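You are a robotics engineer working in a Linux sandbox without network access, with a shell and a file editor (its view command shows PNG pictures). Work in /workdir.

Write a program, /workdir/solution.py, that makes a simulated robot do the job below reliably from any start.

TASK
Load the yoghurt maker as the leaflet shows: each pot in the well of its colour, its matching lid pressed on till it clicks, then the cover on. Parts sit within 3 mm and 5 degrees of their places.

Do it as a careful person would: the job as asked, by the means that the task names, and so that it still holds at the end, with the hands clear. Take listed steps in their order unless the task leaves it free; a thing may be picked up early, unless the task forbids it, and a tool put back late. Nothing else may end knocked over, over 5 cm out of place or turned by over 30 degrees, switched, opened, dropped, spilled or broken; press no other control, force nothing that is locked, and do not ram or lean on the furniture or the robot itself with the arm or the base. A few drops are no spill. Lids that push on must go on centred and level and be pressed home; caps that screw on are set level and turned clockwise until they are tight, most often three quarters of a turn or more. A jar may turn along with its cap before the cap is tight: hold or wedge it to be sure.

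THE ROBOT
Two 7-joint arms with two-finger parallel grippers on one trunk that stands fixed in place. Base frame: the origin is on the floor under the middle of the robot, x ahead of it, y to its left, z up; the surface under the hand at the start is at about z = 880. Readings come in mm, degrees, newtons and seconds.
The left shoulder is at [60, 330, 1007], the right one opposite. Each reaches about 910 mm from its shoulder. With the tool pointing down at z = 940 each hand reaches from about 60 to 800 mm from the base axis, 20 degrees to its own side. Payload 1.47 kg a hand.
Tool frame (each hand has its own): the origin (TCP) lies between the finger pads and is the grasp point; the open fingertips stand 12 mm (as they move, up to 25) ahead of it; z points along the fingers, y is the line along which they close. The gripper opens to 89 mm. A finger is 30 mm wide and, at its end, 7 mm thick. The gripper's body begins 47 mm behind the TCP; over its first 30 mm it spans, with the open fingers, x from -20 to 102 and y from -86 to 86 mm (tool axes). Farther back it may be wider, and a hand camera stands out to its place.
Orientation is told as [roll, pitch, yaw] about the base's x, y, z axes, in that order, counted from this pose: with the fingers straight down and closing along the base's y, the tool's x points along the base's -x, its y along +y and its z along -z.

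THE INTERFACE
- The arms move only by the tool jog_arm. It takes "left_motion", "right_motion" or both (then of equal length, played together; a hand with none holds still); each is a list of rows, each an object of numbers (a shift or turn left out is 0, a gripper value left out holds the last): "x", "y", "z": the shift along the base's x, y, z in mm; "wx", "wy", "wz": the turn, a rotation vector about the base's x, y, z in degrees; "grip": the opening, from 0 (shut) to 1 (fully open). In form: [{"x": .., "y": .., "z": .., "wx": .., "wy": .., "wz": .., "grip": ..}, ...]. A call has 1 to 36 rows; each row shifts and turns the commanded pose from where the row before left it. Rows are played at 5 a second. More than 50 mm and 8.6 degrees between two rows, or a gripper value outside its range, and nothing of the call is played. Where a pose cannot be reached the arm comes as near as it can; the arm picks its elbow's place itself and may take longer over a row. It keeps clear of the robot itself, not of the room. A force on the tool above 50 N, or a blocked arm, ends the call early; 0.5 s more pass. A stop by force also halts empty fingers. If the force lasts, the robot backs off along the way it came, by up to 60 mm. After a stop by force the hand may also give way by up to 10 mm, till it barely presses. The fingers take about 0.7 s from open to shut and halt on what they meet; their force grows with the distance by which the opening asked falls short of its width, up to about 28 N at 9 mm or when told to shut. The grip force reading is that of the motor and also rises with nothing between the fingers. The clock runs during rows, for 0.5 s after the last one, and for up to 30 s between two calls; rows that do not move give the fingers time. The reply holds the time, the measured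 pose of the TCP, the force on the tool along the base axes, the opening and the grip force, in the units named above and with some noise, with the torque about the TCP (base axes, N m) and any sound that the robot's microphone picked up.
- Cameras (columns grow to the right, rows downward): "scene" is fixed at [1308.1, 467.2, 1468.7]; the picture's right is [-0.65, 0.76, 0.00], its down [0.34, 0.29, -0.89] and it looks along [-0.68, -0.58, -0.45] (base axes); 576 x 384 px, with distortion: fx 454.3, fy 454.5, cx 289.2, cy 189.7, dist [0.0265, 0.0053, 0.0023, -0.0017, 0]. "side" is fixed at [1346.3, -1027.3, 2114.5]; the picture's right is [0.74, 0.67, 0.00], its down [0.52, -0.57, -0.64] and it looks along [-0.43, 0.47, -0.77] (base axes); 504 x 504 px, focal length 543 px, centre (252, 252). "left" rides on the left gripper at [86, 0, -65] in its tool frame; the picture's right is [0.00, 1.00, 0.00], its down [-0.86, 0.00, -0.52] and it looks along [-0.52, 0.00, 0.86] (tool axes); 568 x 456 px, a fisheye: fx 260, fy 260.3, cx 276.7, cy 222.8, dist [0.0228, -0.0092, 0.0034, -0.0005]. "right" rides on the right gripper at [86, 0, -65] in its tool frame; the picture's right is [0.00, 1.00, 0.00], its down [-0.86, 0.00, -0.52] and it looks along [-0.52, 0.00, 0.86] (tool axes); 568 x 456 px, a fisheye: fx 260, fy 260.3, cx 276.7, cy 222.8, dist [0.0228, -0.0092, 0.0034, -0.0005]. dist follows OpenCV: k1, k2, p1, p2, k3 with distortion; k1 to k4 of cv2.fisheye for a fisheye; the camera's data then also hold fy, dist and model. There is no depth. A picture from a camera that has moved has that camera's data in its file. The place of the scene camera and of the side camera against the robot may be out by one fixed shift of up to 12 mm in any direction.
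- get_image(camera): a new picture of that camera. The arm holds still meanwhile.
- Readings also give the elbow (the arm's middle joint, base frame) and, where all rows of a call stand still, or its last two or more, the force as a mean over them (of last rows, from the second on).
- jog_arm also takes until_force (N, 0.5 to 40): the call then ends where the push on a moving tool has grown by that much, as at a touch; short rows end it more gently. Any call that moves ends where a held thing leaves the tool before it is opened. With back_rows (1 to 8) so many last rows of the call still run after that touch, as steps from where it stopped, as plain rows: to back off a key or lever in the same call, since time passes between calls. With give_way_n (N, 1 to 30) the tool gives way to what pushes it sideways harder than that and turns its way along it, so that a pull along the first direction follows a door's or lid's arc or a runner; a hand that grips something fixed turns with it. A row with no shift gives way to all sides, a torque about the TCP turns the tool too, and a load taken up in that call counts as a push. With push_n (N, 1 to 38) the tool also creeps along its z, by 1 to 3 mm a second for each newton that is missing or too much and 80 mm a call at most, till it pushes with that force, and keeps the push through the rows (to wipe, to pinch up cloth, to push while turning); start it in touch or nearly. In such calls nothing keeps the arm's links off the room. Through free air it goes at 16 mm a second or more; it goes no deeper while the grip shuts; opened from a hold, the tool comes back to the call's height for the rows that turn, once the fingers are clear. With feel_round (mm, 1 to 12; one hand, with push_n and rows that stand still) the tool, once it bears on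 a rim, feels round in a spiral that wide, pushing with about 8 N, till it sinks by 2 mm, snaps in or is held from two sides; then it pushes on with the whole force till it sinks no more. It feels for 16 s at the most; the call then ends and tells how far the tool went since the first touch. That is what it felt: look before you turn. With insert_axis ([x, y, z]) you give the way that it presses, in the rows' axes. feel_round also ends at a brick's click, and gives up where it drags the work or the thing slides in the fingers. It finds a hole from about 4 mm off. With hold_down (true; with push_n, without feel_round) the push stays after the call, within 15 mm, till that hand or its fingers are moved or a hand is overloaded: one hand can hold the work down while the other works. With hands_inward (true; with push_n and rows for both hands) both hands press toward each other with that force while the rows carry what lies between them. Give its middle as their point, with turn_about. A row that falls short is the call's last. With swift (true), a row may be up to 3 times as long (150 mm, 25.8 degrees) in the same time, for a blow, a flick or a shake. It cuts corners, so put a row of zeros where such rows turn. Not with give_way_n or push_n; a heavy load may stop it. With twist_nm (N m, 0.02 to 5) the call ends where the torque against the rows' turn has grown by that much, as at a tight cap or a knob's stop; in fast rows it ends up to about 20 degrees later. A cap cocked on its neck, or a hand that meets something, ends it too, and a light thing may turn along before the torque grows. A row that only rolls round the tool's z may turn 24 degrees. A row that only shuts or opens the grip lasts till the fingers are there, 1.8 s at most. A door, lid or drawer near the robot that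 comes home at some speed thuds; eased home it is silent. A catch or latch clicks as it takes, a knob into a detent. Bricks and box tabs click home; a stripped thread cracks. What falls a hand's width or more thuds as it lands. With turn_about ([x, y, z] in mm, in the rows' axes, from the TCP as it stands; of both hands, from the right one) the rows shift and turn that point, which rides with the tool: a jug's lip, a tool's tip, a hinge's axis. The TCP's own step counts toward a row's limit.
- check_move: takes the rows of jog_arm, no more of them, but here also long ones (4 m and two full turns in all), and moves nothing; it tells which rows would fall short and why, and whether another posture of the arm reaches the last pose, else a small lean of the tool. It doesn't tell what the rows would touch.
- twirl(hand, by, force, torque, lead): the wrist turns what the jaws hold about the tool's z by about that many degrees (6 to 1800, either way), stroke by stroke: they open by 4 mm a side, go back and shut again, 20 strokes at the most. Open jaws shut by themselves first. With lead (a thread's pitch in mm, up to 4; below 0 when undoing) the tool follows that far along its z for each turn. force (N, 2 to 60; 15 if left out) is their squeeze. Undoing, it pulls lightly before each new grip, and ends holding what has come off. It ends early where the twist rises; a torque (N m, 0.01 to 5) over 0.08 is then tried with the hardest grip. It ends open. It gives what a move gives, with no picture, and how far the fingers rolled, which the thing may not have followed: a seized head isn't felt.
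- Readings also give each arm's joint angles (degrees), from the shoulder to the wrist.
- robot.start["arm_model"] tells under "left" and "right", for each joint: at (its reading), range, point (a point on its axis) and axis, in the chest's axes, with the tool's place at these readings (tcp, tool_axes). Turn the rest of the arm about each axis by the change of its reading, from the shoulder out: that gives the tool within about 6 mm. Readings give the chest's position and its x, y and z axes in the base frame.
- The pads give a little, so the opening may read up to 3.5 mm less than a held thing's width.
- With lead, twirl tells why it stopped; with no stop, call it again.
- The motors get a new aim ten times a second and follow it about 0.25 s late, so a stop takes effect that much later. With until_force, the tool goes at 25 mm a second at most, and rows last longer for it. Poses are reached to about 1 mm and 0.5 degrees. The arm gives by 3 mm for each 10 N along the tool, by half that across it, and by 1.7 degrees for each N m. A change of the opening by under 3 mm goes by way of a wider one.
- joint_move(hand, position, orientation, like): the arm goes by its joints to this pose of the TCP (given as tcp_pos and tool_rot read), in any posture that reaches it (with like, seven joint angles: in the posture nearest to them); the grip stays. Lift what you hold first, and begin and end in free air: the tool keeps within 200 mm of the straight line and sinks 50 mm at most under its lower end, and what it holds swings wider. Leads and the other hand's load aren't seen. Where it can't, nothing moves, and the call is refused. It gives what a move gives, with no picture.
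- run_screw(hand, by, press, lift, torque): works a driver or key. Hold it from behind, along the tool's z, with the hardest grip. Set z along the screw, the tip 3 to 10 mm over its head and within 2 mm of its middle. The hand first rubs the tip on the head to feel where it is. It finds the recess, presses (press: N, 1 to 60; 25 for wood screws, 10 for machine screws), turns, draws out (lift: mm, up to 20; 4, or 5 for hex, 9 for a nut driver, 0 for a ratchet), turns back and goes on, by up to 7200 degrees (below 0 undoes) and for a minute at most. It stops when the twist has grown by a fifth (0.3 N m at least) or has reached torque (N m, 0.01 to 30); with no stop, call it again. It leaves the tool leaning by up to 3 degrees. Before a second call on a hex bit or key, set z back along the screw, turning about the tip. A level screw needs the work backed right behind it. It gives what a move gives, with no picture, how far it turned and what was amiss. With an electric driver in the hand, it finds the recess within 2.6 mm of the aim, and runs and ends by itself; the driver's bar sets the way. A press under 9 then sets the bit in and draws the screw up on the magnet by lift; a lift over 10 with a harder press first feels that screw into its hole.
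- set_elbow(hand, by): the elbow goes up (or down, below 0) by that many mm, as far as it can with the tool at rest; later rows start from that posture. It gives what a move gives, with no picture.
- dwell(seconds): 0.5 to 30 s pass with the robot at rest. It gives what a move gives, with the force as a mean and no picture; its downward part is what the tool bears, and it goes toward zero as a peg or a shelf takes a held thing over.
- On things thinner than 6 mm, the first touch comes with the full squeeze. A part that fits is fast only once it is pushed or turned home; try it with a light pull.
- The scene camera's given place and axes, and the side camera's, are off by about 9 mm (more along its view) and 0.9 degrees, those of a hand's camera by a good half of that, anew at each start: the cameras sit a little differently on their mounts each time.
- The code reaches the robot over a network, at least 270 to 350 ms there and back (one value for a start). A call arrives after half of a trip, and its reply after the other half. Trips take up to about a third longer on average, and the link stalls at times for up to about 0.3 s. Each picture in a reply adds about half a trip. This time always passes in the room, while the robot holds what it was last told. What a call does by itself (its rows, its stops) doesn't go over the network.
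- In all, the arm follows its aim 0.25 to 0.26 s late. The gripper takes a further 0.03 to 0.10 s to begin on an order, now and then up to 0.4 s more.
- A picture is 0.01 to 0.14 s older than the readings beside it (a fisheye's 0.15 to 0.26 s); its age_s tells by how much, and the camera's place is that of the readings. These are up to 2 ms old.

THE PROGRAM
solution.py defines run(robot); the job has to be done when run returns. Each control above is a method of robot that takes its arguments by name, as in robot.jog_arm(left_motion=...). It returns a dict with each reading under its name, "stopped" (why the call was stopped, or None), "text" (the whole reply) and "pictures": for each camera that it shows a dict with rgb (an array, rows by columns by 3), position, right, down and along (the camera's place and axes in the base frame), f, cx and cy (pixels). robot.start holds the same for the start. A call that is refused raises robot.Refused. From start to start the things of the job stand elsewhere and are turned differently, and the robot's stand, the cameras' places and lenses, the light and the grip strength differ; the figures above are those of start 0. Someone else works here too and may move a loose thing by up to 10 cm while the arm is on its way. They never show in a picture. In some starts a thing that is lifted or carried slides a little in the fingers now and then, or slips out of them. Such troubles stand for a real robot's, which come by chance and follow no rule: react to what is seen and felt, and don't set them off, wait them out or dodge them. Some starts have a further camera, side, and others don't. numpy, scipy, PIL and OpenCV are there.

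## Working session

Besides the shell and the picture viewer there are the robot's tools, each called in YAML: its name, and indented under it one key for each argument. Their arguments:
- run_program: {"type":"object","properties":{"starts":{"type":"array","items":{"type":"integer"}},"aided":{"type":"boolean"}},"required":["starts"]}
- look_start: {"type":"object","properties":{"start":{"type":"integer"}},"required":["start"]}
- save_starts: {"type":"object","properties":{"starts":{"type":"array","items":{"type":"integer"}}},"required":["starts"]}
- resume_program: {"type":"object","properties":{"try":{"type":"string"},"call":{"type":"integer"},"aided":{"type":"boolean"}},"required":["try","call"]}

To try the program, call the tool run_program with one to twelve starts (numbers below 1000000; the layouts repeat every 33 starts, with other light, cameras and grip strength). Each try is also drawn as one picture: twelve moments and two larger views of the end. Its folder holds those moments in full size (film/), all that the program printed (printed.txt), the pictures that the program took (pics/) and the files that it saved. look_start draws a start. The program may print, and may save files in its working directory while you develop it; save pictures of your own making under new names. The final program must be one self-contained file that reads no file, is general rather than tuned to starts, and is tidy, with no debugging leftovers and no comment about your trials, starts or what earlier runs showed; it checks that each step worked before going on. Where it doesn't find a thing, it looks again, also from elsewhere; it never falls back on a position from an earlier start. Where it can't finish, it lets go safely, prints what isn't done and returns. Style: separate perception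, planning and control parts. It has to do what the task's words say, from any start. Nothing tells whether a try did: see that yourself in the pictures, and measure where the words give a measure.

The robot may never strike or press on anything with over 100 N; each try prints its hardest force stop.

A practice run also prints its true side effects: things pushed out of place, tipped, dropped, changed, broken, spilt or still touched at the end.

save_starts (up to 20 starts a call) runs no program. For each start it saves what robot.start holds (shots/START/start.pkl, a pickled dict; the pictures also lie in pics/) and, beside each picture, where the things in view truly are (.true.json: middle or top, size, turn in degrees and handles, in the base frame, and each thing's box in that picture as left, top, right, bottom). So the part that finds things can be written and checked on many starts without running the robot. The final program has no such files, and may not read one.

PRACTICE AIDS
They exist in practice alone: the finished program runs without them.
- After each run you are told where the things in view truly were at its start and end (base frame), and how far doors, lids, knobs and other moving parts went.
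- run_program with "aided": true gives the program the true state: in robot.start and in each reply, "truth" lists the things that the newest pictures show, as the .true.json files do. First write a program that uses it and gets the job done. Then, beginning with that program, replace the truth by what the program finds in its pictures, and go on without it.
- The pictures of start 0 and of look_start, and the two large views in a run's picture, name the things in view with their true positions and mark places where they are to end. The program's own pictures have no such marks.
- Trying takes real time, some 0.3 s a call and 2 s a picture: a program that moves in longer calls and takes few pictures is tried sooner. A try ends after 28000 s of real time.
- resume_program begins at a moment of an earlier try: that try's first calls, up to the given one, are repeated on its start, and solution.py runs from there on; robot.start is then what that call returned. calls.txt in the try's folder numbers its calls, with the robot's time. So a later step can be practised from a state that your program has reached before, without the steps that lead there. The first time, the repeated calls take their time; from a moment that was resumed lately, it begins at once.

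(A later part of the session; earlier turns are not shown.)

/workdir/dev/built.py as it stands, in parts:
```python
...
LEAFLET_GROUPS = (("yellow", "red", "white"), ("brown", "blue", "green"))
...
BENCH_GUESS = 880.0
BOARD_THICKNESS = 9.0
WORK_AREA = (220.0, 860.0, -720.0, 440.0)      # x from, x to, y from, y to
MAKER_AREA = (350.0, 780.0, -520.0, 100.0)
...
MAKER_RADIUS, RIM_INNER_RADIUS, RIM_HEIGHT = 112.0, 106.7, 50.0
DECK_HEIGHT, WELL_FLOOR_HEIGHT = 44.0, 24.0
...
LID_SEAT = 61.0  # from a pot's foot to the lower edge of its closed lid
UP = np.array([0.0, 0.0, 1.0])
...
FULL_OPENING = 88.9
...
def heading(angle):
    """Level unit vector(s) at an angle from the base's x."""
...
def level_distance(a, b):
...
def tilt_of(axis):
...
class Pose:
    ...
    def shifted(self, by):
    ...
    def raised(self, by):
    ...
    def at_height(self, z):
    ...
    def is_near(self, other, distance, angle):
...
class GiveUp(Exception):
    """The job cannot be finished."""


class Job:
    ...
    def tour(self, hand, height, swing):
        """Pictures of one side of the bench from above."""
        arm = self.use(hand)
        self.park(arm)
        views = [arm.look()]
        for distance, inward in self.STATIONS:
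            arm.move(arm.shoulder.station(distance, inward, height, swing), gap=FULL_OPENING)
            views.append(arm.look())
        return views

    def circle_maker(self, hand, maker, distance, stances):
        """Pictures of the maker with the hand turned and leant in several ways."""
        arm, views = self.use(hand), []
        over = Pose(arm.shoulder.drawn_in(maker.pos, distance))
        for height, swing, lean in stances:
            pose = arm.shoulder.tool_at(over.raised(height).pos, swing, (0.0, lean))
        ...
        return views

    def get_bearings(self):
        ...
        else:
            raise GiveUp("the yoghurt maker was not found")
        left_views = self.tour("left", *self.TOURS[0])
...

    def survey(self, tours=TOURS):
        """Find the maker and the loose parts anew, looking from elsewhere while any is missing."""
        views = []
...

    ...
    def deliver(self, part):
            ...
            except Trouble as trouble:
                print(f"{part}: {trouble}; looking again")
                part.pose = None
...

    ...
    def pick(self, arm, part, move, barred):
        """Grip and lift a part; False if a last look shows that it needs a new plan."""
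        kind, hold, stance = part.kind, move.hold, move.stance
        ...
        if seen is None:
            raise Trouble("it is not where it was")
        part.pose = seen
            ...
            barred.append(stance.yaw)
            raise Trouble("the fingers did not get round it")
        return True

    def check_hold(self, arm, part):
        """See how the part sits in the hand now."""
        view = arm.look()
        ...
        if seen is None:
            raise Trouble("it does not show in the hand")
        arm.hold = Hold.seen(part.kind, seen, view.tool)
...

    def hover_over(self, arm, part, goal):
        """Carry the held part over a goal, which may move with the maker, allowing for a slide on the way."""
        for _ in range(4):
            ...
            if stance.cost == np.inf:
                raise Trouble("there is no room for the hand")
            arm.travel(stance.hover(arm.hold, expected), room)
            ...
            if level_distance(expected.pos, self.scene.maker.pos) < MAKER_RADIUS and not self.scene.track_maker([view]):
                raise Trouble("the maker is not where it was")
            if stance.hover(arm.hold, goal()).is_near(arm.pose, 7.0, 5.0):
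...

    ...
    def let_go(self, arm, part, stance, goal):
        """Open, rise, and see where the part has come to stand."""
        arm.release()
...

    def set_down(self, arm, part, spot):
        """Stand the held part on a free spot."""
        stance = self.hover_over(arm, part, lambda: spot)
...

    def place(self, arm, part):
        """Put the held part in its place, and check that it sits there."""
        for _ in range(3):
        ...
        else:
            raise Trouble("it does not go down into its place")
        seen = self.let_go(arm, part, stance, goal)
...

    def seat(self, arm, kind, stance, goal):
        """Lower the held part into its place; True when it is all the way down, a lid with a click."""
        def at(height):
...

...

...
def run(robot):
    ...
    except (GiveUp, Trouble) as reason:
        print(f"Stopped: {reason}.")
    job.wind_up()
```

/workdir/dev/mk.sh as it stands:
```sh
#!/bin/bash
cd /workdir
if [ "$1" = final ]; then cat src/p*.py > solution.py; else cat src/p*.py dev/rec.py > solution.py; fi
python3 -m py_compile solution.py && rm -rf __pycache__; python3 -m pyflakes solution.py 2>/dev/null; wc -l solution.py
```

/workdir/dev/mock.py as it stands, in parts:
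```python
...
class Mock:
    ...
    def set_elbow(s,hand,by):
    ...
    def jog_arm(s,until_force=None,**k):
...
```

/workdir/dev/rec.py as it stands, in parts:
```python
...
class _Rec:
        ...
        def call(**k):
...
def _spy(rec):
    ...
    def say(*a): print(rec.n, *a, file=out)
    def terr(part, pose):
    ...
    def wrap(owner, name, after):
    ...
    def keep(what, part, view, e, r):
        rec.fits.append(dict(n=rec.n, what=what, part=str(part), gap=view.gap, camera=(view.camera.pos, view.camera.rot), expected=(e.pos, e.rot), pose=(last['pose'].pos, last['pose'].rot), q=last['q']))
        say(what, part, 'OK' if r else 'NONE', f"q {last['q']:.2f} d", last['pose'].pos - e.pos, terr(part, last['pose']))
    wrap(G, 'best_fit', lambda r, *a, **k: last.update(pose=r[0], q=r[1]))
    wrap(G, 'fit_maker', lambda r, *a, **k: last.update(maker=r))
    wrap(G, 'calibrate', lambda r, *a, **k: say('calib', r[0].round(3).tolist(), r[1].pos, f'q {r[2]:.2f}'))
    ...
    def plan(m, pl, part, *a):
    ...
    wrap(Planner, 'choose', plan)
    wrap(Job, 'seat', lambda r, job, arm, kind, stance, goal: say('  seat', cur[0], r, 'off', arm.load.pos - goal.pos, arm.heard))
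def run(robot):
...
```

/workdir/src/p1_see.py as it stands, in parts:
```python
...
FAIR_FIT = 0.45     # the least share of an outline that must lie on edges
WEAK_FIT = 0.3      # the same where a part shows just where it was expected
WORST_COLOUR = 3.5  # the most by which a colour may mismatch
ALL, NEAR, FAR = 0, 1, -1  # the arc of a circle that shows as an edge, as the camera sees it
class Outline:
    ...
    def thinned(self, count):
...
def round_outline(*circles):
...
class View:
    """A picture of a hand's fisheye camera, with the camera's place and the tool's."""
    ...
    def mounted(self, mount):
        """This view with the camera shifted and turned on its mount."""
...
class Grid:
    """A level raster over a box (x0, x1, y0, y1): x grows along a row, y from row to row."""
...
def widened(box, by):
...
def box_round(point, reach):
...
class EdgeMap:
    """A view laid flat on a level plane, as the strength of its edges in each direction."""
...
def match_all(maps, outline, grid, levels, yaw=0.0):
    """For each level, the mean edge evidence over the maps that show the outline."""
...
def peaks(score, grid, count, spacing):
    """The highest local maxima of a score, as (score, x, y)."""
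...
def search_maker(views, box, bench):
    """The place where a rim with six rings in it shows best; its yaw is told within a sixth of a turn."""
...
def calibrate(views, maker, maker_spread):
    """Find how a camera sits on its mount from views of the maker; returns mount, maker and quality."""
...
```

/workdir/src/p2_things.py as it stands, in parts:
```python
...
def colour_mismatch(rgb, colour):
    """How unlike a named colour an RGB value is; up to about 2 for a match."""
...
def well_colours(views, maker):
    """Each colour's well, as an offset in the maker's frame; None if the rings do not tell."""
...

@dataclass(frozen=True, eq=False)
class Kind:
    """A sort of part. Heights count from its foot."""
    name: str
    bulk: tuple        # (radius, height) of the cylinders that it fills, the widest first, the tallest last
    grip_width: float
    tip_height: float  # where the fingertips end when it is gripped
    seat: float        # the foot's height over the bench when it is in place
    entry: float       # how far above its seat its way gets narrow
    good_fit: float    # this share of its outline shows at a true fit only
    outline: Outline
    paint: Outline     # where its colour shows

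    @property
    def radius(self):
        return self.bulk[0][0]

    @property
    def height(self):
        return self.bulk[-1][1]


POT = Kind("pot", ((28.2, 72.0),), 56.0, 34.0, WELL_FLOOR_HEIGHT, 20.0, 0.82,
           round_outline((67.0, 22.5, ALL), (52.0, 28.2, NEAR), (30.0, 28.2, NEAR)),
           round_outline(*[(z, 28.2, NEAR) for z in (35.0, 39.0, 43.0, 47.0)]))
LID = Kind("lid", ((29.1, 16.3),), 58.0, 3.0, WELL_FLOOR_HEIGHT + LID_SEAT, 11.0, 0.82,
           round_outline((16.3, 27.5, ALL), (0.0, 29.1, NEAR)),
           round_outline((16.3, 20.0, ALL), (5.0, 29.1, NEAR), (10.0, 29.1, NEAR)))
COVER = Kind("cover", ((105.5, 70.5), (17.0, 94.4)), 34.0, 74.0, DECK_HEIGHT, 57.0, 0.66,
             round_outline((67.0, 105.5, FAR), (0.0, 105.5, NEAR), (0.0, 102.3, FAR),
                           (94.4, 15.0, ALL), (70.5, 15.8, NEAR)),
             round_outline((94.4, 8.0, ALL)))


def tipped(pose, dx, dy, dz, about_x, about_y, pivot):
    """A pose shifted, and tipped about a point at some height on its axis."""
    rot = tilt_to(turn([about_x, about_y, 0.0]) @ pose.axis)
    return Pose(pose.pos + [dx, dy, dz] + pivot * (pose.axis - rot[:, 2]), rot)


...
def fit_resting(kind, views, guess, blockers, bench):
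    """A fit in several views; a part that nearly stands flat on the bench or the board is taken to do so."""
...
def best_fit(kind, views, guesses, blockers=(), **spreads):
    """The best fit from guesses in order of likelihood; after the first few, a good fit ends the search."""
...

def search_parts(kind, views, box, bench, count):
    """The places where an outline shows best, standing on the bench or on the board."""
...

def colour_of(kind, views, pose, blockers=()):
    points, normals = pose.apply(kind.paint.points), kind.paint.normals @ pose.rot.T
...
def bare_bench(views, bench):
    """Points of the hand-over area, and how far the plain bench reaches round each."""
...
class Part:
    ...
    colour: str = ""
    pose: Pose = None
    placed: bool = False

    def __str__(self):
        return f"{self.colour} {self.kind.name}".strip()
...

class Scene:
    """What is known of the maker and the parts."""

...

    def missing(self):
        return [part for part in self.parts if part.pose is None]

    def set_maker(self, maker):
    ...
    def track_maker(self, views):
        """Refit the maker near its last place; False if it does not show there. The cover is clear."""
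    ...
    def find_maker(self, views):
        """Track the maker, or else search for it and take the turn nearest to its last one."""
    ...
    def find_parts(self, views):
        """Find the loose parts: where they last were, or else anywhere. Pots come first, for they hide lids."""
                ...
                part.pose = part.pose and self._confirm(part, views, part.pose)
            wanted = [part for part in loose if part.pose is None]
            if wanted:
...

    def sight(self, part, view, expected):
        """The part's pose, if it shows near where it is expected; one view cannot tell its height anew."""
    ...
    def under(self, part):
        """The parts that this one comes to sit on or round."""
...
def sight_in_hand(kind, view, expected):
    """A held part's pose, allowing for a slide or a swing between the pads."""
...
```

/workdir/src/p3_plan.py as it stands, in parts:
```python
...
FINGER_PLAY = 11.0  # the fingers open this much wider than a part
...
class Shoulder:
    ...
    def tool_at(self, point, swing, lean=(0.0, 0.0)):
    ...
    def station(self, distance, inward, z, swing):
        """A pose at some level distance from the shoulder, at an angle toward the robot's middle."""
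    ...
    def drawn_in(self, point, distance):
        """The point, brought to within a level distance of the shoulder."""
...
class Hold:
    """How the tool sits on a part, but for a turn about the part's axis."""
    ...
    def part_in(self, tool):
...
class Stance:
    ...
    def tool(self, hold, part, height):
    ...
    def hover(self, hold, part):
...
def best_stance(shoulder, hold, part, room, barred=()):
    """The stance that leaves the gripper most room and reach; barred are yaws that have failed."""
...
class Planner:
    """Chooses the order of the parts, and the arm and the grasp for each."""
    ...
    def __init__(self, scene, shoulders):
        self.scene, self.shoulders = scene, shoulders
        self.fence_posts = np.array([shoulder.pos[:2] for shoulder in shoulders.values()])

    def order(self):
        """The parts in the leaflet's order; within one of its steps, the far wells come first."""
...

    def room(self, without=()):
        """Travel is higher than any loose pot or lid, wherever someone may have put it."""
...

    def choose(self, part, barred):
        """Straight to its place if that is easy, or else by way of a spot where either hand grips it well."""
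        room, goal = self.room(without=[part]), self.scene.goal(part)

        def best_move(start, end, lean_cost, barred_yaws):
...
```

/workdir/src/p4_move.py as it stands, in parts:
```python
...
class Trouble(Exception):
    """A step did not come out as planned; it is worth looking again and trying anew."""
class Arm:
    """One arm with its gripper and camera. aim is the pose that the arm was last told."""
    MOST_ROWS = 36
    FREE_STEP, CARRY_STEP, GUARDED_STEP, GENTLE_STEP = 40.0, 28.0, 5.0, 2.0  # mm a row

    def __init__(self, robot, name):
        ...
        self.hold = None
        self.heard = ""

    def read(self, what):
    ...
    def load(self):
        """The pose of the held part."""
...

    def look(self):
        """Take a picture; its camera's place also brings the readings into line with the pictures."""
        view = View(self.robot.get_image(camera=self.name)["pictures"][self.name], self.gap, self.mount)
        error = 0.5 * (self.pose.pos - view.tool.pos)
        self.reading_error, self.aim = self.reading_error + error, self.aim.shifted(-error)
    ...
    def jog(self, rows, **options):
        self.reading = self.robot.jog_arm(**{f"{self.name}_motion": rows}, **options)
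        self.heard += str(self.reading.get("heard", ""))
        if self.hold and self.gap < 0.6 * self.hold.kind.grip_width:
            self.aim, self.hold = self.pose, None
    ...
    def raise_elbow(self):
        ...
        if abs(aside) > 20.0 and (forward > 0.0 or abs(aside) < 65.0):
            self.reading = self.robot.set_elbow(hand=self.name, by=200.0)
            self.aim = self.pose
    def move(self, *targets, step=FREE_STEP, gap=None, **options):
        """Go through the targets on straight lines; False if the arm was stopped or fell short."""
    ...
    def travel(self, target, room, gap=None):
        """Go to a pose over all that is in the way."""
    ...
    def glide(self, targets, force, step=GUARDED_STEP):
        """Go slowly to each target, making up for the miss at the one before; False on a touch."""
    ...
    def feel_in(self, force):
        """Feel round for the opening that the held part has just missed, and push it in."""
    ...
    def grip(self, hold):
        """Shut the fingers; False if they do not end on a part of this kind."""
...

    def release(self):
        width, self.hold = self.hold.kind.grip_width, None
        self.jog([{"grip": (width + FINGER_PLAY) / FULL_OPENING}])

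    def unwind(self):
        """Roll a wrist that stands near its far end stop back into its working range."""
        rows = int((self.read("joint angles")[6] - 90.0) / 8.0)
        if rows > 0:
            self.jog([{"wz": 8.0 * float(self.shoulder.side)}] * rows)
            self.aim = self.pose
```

```bash
cd /workdir; python3 - <<'EOF'
p='src/p2_things.py'; s=open(p).read()
def rep(a,b):
    global s
    assert s.count(a)==1,(s.count(a),a)
    s=s.replace(a,b)
a=s.index('@dataclass(frozen=True, eq=False)\nclass Kind'); b=s.index('def tipped(')
s=s[:a]+'''@dataclass(frozen=True, eq=False)
class Kind:
    """A sort of part. Heights count from its foot."""
    name: str
    bulk: tuple        # (radius, height) of the cylinders that it fills, the widest first, the tallest last
    grip_width: float
    tip_height: float  # where the fingertips end when it is gripped
    seat: float        # the foot's height over the bench when it is in place
    entry: float       # how far above its seat its way gets narrow
    perches: tuple     # the heights over the bench at which it may come to rest if it falls on the maker
    good_fit: float    # this share of its outline shows at a true fit only
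    outline: Outline
    paint: Outline     # where its colour shows

    @property
    def radius(self):
        return self.bulk[0][0]

    @property
    def height(self):
        return self.bulk[-1][1]


POT = Kind(name="pot", bulk=((28.2, 72.0),), grip_width=56.0, tip_height=34.0,
           seat=WELL_FLOOR_HEIGHT, entry=20.0, perches=(WELL_FLOOR_HEIGHT, 34.0, DECK_HEIGHT), good_fit=0.8,
           outline=round_outline((67.0, 22.5, ALL), (52.0, 28.2, NEAR), (30.0, 28.2, NEAR)),
           paint=round_outline(*[(z, 28.2, NEAR) for z in (35.0, 39.0, 43.0, 47.0)]))
LID = Kind(name="lid", bulk=((29.1, 16.3),), grip_width=58.0, tip_height=3.0,
           seat=WELL_FLOOR_HEIGHT + LID_SEAT, entry=11.0, perches=(DECK_HEIGHT, 88.0, 98.0), good_fit=0.8,
           outline=round_outline((16.3, 27.5, ALL), (0.0, 29.1, NEAR)),
           paint=round_outline((16.3, 20.0, ALL), (5.0, 29.1, NEAR), (10.0, 29.1, NEAR)))
COVER = Kind(name="cover", bulk=((105.5, 70.5), (17.0, 94.4)), grip_width=34.0, tip_height=74.0,
             seat=DECK_HEIGHT, entry=57.0, perches=(DECK_HEIGHT, 72.0, 101.0), good_fit=0.65,
             outline=round_outline((67.0, 105.5, FAR), (0.0, 105.5, NEAR), (0.0, 102.3, FAR),
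                                   (94.4, 15.0, ALL), (70.5, 15.8, NEAR)),
             paint=round_outline((94.4, 8.0, ALL)))


'''+s[b:]
a=s.index('def search_parts'); b=s.index('def colour_of')
s=s[:a]+'''def search_parts(kind, views, box, levels, count):
    """The places where an outline shows best, standing on one of the levels."""
    maps = (EdgeMap(view, widened(box, kind.radius + 50), levels[0] + 0.7 * kind.height) for view in views)
    grid = Grid(box, 3.0)
    scores = match_all(maps, kind.outline.thinned(60), grid, levels)
    found = []
    for score, x, y in peaks(scores.max(0), grid, count, 20):
        level = scores[:, np.searchsorted(grid.y, y), np.searchsorted(grid.x, x)].argmax()
        found.append((score, Pose(np.array([x, y, levels[level]]))))
    return found


'''+s[b:]
rep('''    pose: Pose = None
    placed: bool = False
''','''    pose: Pose = None
    clicked: bool = False
    placed: bool = False
''')
a=s.index('            wanted = [part for part in loose if part.pose is None]'); b=s.index('    def sight(self, part')
s=s[:a]+'''            if self.missing(kind):
                self._assign(self.missing(kind), self._on_bench(kind, views))
        self.spots, self.bare_reach = bare_bench(views, self.bench)

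    def find_strays(self, views):
        """Look on the maker for missing parts; one that has fallen right into its place may stay."""
        for part in self.missing():
            self._assign([part], self._on_maker(part, views))
            if part.pose and is_at(part.pose, self.goal(part)):
                part.placed = part.clicked or part.kind is not LID

    def _confirm(self, part, views, guess):
        blockers = self.columns(without=[part] + self.under(part))
        pose, quality = fit_resting(part.kind, views, guess, blockers, self.bench)
        mismatch = colour_mismatch(colour_of(part.kind, views, pose, blockers), part.colour)
        return pose if quality > FAIR_FIT and mismatch < WORST_COLOUR else None

    def _on_bench(self, kind, views):
        """Likely parts of a kind on the bench or the board, as (evidence, pose, colour)."""
        columns, found = self.columns(), []
        for score, guess in search_parts(kind, views, WORK_AREA, [self.bench, self.bench + BOARD_THICKNESS], 24):
            free = all(level_distance(guess.pos, (c.x, c.y)) > 0.75 * (c.radius + kind.radius) for c in columns)
            if free and score > 0.12 and len(found) < len(self.missing(kind)) + 3:
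                pose, quality = fit_resting(kind, views, guess, columns, self.bench)
                if quality > FAIR_FIT:
                    found.append((score * quality, pose, colour_of(kind, views, pose, columns)))
        return found

    def _on_maker(self, part, views):
        """The same on the maker, where a part may well lie askew."""
        kind, blockers, found = part.kind, self.columns(without=self.under(part)), []
        levels = [self.bench + perch for perch in kind.perches]
        for _, guess in search_parts(kind, views, box_round(self.maker.pos, 130), levels, 10):
            askew = [tipped(guess, 0, 0, 0, *(15.0 * way[:2]), kind.height) for way in heading(np.arange(6) * 60.0)]
            pose, quality = best_fit(kind, views, [guess] + askew, blockers, height_spread=8.0, tilt_spread=10.0)
            if quality > 0.7 * kind.good_fit:
                found.append((quality, pose, colour_of(kind, views, pose, blockers)))
        return found

    @staticmethod
    def _assign(parts, candidates):
        cost = np.zeros((len(parts), len(candidates)))
        for row, part in enumerate(parts):
            for col, (evidence, _, rgb) in enumerate(candidates):
                cost[row, col] = min(colour_mismatch(rgb, part.colour) - WORST_COLOUR, 0.0) * evidence
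        for row, col in zip(*linear_sum_assignment(cost)):
            if cost[row, col] < 0.0:
                parts[row].pose = candidates[col][1]

'''+s[b:]
rep('''    def missing(self):
        return [part for part in self.parts if part.pose is None]
''','''    def missing(self, kind=None):
        return [part for part in self.parts if part.pose is None and kind in (None, part.kind)]
''')
rep('''class Scene:
''','''def is_at(pose, goal):
    return np.linalg.norm(pose.pos - goal.pos) < 3.0 and tilt_of(pose.axis) < 3.0


class Scene:
''')
open(p,'w').write(s)

p='src/p3_plan.py'; s=open(p).read()
a=s.index('    def order(self):'); b=s.index('    def room(self')
s=s[:a]+'''    def steps(self):
        """The parts of each step of the leaflet; within a step, the far wells come first."""
        def reach(part):
            return level_distance(self.scene.goal(part).pos, self.shoulders["right"].pos)

        parts = sorted(self.scene.parts, key=reach, reverse=True)
        return [[part for part in parts if part.kind is kind and part.colour in group]
                for kind in (POT, LID) for group in LEAFLET_GROUPS] + [[self.scene.cover]]

    def next_move(self, parts):
        """The first of the parts that can be gripped where it is, with its move; or None."""
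        moves = ((part, self.choose(part)) for part in parts if part.pose)
        return next(((part, move) for part, move in moves if move.cost < np.inf), None)

'''+s[b:]
rep('''    def choose(self, part, barred):
''','''    def choose(self, part):
''')
rep('''        room, goal = self.room(without=[part]), self.scene.goal(part)
''','''        room, goal, barred = self.room(without=[part]), self.scene.goal(part), self.failed_yaws[part]
''')
rep('''        self.scene, self.shoulders = scene, shoulders
''','''        self.scene, self.shoulders = scene, shoulders
        self.failed_yaws = {part: [] for part in scene.parts}
''')
open(p,'w').write(s)

p='src/p4_move.py'; s=open(p).read()
rep('''    def look(self):
''','''    def call(self, control, **arguments):
        try:
            return control(**arguments)
        except self.robot.Refused as refusal:
            raise Trouble(f"the robot refused a call ({refusal})") from refusal

    def look(self):
''')
rep('''        view = View(self.robot.get_image(camera=self.name)["pictures"][self.name], self.gap, self.mount)
''','''        view = View(self.call(self.robot.get_image, camera=self.name)["pictures"][self.name], self.gap, self.mount)
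''')
rep('''self.robot.jog_arm(**{f"{self.name}_motion": rows}, **options)''','''self.call(self.robot.jog_arm, **{f"{self.name}_motion": rows}, **options)''')
rep('''self.robot.set_elbow(hand=self.name, by=200.0)''','''self.call(self.robot.set_elbow, hand=self.name, by=200.0)''')
rep('''        self.heard += str(self.reading.get("heard", ""))
''','''        self.clicked |= "snap" in str(self.reading.get("heard"))
''')
rep('''        self.heard = ""
''','''        self.clicked = False
''')
rep('''    def release(self):
        width, self.hold = self.hold.kind.grip_width, None
        self.jog([{"grip": (width + FINGER_PLAY) / FULL_OPENING}])
''','''    def release(self):
        width, self.hold = self.hold.kind.grip_width, None
        self.jog([{"grip": (width + FINGER_PLAY) / FULL_OPENING}])

    def put_down(self, floor):
        """Lower the held part till it touches, let go, and come back up."""
        start = self.aim
        self.glide([start.raised(floor - 10.0 - self.load.pos[2])], 4.0, 3.0)
        self.release()
        self.move(start, step=self.LIFT_STEP)
''')
rep('''    FREE_STEP, CARRY_STEP, GUARDED_STEP, GENTLE_STEP = 40.0, 28.0, 5.0, 2.0  # mm a row
''','''    FREE_STEP, CARRY_STEP, LIFT_STEP, GUARDED_STEP, GENTLE_STEP = 40.0, 28.0, 15.0, 5.0, 2.0  # mm a row
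''')
open(p,'w').write(s)
EOF
cat > src/p5_job.py <<'EOF'


# ======================================================================================
# The job
# ======================================================================================

class GiveUp(Exception):
    """The job cannot be finished."""


class Job:
    PARKING = (295.0, -18.0, 1170.0, 40.0)  # distance from the shoulder, inward angle, height, swing
    STATIONS = ((470.0, -8.0), (500.0, 12.0), (550.0, 30.0), (400.0, 38.0))  # distance, inward angle
    TOURS = ((1140.0, 30.0), (1100.0, 65.0), (1150.0, 100.0))  # height, swing
    CLOSE_LOOKS = {"right": (540.0, ((180, 30, 0), (210, 110, 20), (210, 110, -20), (180, 200, 0))),
                   "left": (570.0, ((220, 30, 0), (220, 100, 0)))}  # farthest distance; height, swing, lean
    MOST_TRIES = 20  # moves for one step of the leaflet

    def __init__(self, robot):
        self.arms = {name: Arm(robot, name) for name in ("left", "right")}
        self.scene = self.planner = None

    def run(self):
        self.get_bearings()
        for parts in self.planner.steps():
            self.do_step(parts)

    def wind_up(self):
        """Get both hands empty and clear, and tell what is not done."""
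        for arm in self.arms.values():
            with suppress(Trouble):
                if arm.hold:
                    arm.put_down(self.scene.bench)
                self.park(arm)
        undone = [str(part) for part in self.scene.parts if not part.placed] if self.scene else ["every part"]
        print(f"Not in place: {', '.join(undone)}." if undone else "The yoghurt maker is loaded and covered.")

    # ---- keeping the arms out of each other's way

    def park(self, arm):
        parking = arm.shoulder.station(*self.PARKING)
        if arm.aim.is_near(parking, 10.0, 5.0):
            return
        if self.planner:
            arm.travel(parking, self.planner.room(), gap=FULL_OPENING)
        else:
            arm.move(parking, gap=FULL_OPENING)

    def use(self, hand):
        for arm in self.arms.values():
            if arm.name != hand:
                self.park(arm)
        return self.arms[hand]

    # ---- looking round

    def tour(self, hand, height, swing):
        """Pictures of one side of the bench from above."""
        arm = self.use(hand)
        self.park(arm)
        views = [arm.look()]
        for distance, inward in self.STATIONS:
            arm.move(arm.shoulder.station(distance, inward, height, swing))
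            views.append(arm.look())
        return views

    def circle_maker(self, hand, maker):
        """Pictures of the maker with the hand turned and leant in several ways."""
        arm, (distance, stances), views = self.use(hand), self.CLOSE_LOOKS[hand], []
        over = arm.shoulder.drawn_in(maker.pos, distance)
        for height, swing, lean in stances:
            pose = arm.shoulder.tool_at(over + UP * height, swing, (0.0, lean))
            arm.move(pose.shifted((DECK_HEIGHT - height) * pose.axis * [1, 1, 0]))
            views.append(arm.look())
        return views

    def calibrate_on_maker(self, tour):
        """Find the maker and how both hand cameras are mounted; the scene and the views, or None."""
        left, right = self.arms["left"], self.arms["right"]
        right_views = self.tour("right", *tour)
        maker = search_maker(right_views, MAKER_AREA, BENCH_GUESS)
        if maker is None:
            return None
        close = self.circle_maker("right", maker)
        right.mount, maker, quality = calibrate(close + right_views, maker, (15.0, 15.0, 3.0, 3.0))
        wells = well_colours([view.mounted(right.mount) for view in close], maker)
        if quality < SURE_FIT or wells is None:
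            return None
        left_views = self.tour("left", *tour) + self.circle_maker("left", maker)
        left.mount, _, quality = calibrate(left_views[-4:], maker, (0.01,) * 4)
        if quality < SURE_FIT:
            return None
        return Scene(maker, wells), [View(view.picture, view.gap, arm.mount)
                                     for arm, views in ((right, right_views), (left, left_views)) for view in views]

    def get_bearings(self):
        for arm in self.arms.values():
            arm.unwind()
        found = next(filter(None, map(self.calibrate_on_maker, self.TOURS)), None)
        if found is None:
            raise GiveUp("the yoghurt maker was not found")
        self.scene, views = found
        self.planner = Planner(self.scene, {name: arm.shoulder for name, arm in self.arms.items()})
        self.scene.find_parts(views)

    def survey(self):
        """Find the maker and the loose parts anew, looking from elsewhere while any is missing."""
        views = []
        for tour in self.TOURS:
            views += self.tour("left", *tour) + self.tour("right", *tour)
            if self.scene.find_maker(views):
                self.scene.find_parts(views)
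                if not self.scene.missing():
                    return
        self.scene.find_strays(views)

    # ---- moving the parts

    def do_step(self, parts):
        """Bring the parts of one step of the leaflet to their places."""
        in_doubt, stuck = bool(self.scene.missing()), 0
        for _ in range(self.MOST_TRIES):
            if in_doubt:
                self.survey()
            left_to_do = [part for part in parts if not part.placed]
            if not left_to_do:
                return
            choice = self.planner.next_move(left_to_do)
            stuck = 0 if choice else stuck + 1
            if stuck > 2:
                raise GiveUp(f"the {left_to_do[0]} is lost or cannot be gripped where it is")
            in_doubt = not (choice and self.attempt(*choice))
        raise GiveUp("too many moves went wrong")

    def attempt(self, part, move):
        """Make one move, which ends with the hand empty; False if it went wrong."""
        arm, origin = self.use(move.hand), part.pose
        try:
            if self.pick(arm, part, move):
                self.check_hold(arm, part)
                if move.spot:
                    self.set_down(arm, part, move.spot)
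                else:
                    self.place(arm, part)
            return True
        except Trouble as trouble:
            print(f"{part}: {trouble}; looking again")
        if arm.hold:
            self.put_back(arm, part, origin)
        part.pose = None
        return False

    def pick(self, arm, part, move):
        """Grip and lift a part; False if a last look shows that it needs a new plan."""
        kind, hold, stance, expected = part.kind, move.hold, move.stance, part.pose
        arm.travel(stance.hover(hold, expected), self.planner.room(), gap=kind.grip_width + FINGER_PLAY)
        part.pose = self.scene.sight(part, arm.look(), expected)
        if part.pose is None:
            raise Trouble("it is not where it was")
        if level_distance(part.pose.pos, expected.pos) > 5.0:
            return False
        way_in = [stance.tool(hold, part.pose, height) for height in (kind.height - kind.tip_height + 3.0, 0.0)]
        gripped = arm.glide(way_in, 5.0) and arm.grip(hold)
        arm.move(stance.hover(hold, part.pose), step=arm.LIFT_STEP)
        if not gripped:
            self.planner.failed_yaws[part].append(stance.yaw)
            raise Trouble("the fingers did not get round it")
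        return True

    def check_hold(self, arm, part):
        """See how the part sits in the hand now."""
        view = arm.look()
        seen = sight_in_hand(part.kind, view, arm.hold.part_in(view.tool))
        if seen is None:
            raise Trouble("it does not show in the hand")
        arm.hold = Hold.seen(part.kind, seen, view.tool)
        part.pose = arm.load
        return view

    def hover_over(self, arm, part, goal):
        """Carry the held part over a goal, which may move with the maker, allowing for a slide on the way."""
        for _ in range(4):
            room, expected = self.planner.room(without=[part]), goal()
            stance = best_stance(arm.shoulder, arm.hold, expected, room)
            if stance.cost == np.inf:
                raise Trouble("there is no room for the hand")
            arm.travel(stance.hover(arm.hold, expected), room)
            view = self.check_hold(arm, part)
            if level_distance(expected.pos, self.scene.maker.pos) < MAKER_RADIUS and not self.scene.track_maker([view]):
                raise Trouble("the maker is not where it was")
            if stance.hover(arm.hold, goal()).is_near(arm.pose, 7.0, 5.0):
                break
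        return stance

    def put_back(self, arm, part, origin):
        with suppress(Trouble):
            self.hover_over(arm, part, lambda: origin)
        with suppress(Trouble):
            if arm.hold:
                arm.put_down(self.scene.bench)

    def let_go(self, arm, part, stance, goal):
        """Open, rise, and see where the part has come to stand."""
        arm.release()
        arm.move(arm.aim.raised(stance.rise), step=arm.LIFT_STEP)
        part.pose = self.scene.sight(part, arm.look(), goal)
        if part.pose is None:
            raise Trouble("it does not show where it was let go")

    def set_down(self, arm, part, spot):
        """Stand the held part on a free spot."""
        stance = self.hover_over(arm, part, lambda: spot)
        if arm.glide([stance.tool(arm.hold, spot, 5.0)], 5.0):
            arm.glide([stance.tool(arm.hold, spot, -8.0)], 4.0, arm.GENTLE_STEP)
        if arm.load.pos[2] > spot.pos[2] + BOARD_THICKNESS + 4.0:
            arm.move(stance.hover(arm.hold, spot), step=arm.LIFT_STEP)
            raise Trouble("it does not go down on the bench")
        self.let_go(arm, part, stance, spot)

    def place(self, arm, part):
        """Put the held part in its place, and check that it sits there."""
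        for feel in (False, True, True):
            stance = self.hover_over(arm, part, lambda: self.scene.goal(part))
            goal = self.scene.goal(part)
            if self.seat(arm, part, stance, goal, feel):
                break
            arm.move(arm.aim.at_height(stance.hover(arm.hold, goal).pos[2]), step=arm.LIFT_STEP)
        else:
            raise Trouble("it does not go down into its place")
        self.let_go(arm, part, stance, goal)
        if level_distance(part.pose.pos, goal.pos) > 3.5:
            raise Trouble("it sits off its place")
        part.pose, part.placed = goal, True

    def seat(self, arm, part, stance, goal, feel):
        """Lower the held part into its place; True when it is all the way down, a lid with a click."""
        def at(height):
            return stance.tool(arm.hold, goal, height)

        def short():
            return arm.load.pos[2] - goal.pos[2]

        entry, arm.clicked = part.kind.entry, False
        if arm.glide([at(entry + 9.0), at(entry + 2.0)], 5.0):
            arm.glide([at(-12.0)], 7.0, 3.0)
        if feel and 3.0 < short() < entry + 4.0 and not arm.clicked:
            arm.feel_in(10.0)
        if part.kind is not LID:
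            return short() < (8.0 if part.kind is POT else 3.0)
        for force in (14.0, 24.0):
            if not part.clicked and (arm.clicked or short() < 5.0):
                arm.glide([arm.aim.raised(-20.0)], force, arm.GENTLE_STEP)
                part.clicked = arm.clicked
        return part.clicked


def run(robot):
    job = Job(robot)
    try:
        job.run()
    except (GiveUp, Trouble) as reason:
        print(f"Stopped: {reason}.")
    job.wind_up()
EOF
python3 - <<'EOF'
p='/workdir/src/p1_see.py'; s=open(p).read()
s=s.replace('''WEAK_FIT = 0.3 ''','''SURE_FIT = 0.6      # the same for calibrating a camera
WEAK_FIT = 0.3 ''')
open(p,'w').write(s)
p='/workdir/dev/rec.py'; s=open(p).read()
s=s.replace('''lambda r, job, arm, kind, stance, goal: say('  seat', cur[0], r, 'off', arm.load.pos - goal.pos, arm.heard))''','''lambda r, job, arm, part, stance, goal, feel: say('  seat', part, r, 'off', arm.load.pos - goal.pos, arm.clicked))
    wrap(Scene, 'find_strays', lambda r, sc, *a: say('strays', *[f'\\n     {p}: ' + (terr(p, p.pose) if p.pose else 'MISSING') + str(p.placed) for p in sc.parts]))''')
s=s.replace('''terr(part, last['pose']))''','''terr(part, last['pose']), f"col {colour_mismatch(last.get('rgb'), part.colour):.1f} {last.get('rgb')}" if what == 'sight' else '')''')
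s=s.replace('''    wrap(G, 'fit_maker',''','''    wrap(G, 'colour_of', lambda r, *a, **k: last.update(rgb=r))
    wrap(G, 'fit_maker',''')
open(p,'w').write(s)
EOF
dev/mk.sh; grep -h "calib\|maker q" runs/011_start4[678]/fits.txt | awk '{print $4}' | sort | head -5; cat dev/t_plan.py | head -30
```

```text
1497 solution.py
0.76
0.77
0.79
0.79
0.81
import sys,time; sys.path.insert(0,'dev')
from lib import *
FL=dict(yellow='lemon',red='strawberry',white='plain',brown='chocolate',blue='blueberry',green='pistachio')
ORDER=['yellow','green','blue','brown','white','red']
SH=dict(right=S.Shoulder(np.array([60,-330,1007.])),left=S.Shoulder(np.array([60,330,1007.])))
def world(s):
    d,T=load(s); t=T['yoghurt maker']; a=np.radians(t['yaw']); c=np.array(t['centre'])+3*np.array([-np.sin(a),np.cos(a),0]); c[2]=880
    wells={col:c+72*S.heading(t['yaw']+120+60*i) for i,col in enumerate(ORDER)}
    P={}
    for col in ORDER:
        for K,n in ((S.POT,FL[col]+' yoghurt pot'),(S.LID,col+' pot lid')):
            P[K,col]=S.Pose(np.array(T[n]['centre'])-[0,0,K.height/2])
    P[S.COVER,None]=S.Pose(np.array(T['yoghurt maker cover']['centre'])-[0,0,47])
    return c,wells,P,T
def cols(c,P,skip):
    C=[S.Column(*c[:2],114,880,930)]
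    for k,p in P.items():
        if k==skip or (skip[0] is S.LID and k==(S.POT,skip[1])): continue
        K=k[0]
        if K is S.COVER: C+=[S.Column(*p.pos[:2],106,880,950),S.Column(*p.pos[:2],17,880,975)]
        else: C.append(S.Column(*p.pos[:2],K.radius,p.pos[2],p.pos[2]+K.height))
    return C
if __name__=='__main__':
  for s in map(int,sys.argv[1:]):
    c,wells,P,T=world(s); t0=time.time()
    pts=np.concatenate([p.pos+k[0].radius*S.heading(np.arange(0,360,30.)) for k,p in P.items()]+[c+112*S.heading(np.arange(0,360,30.))]+[[h.pos] for h in SH.values()])
    fence=S.ConvexHull(pts[:,:2]).equations
    out=[]; done=set()
    steps=[(K,g) for K in (S.POT,S.LID) for g in S.LEAFLET_GROUPS]+[(S.COVER,(None,))]
    for K,g in steps:
```

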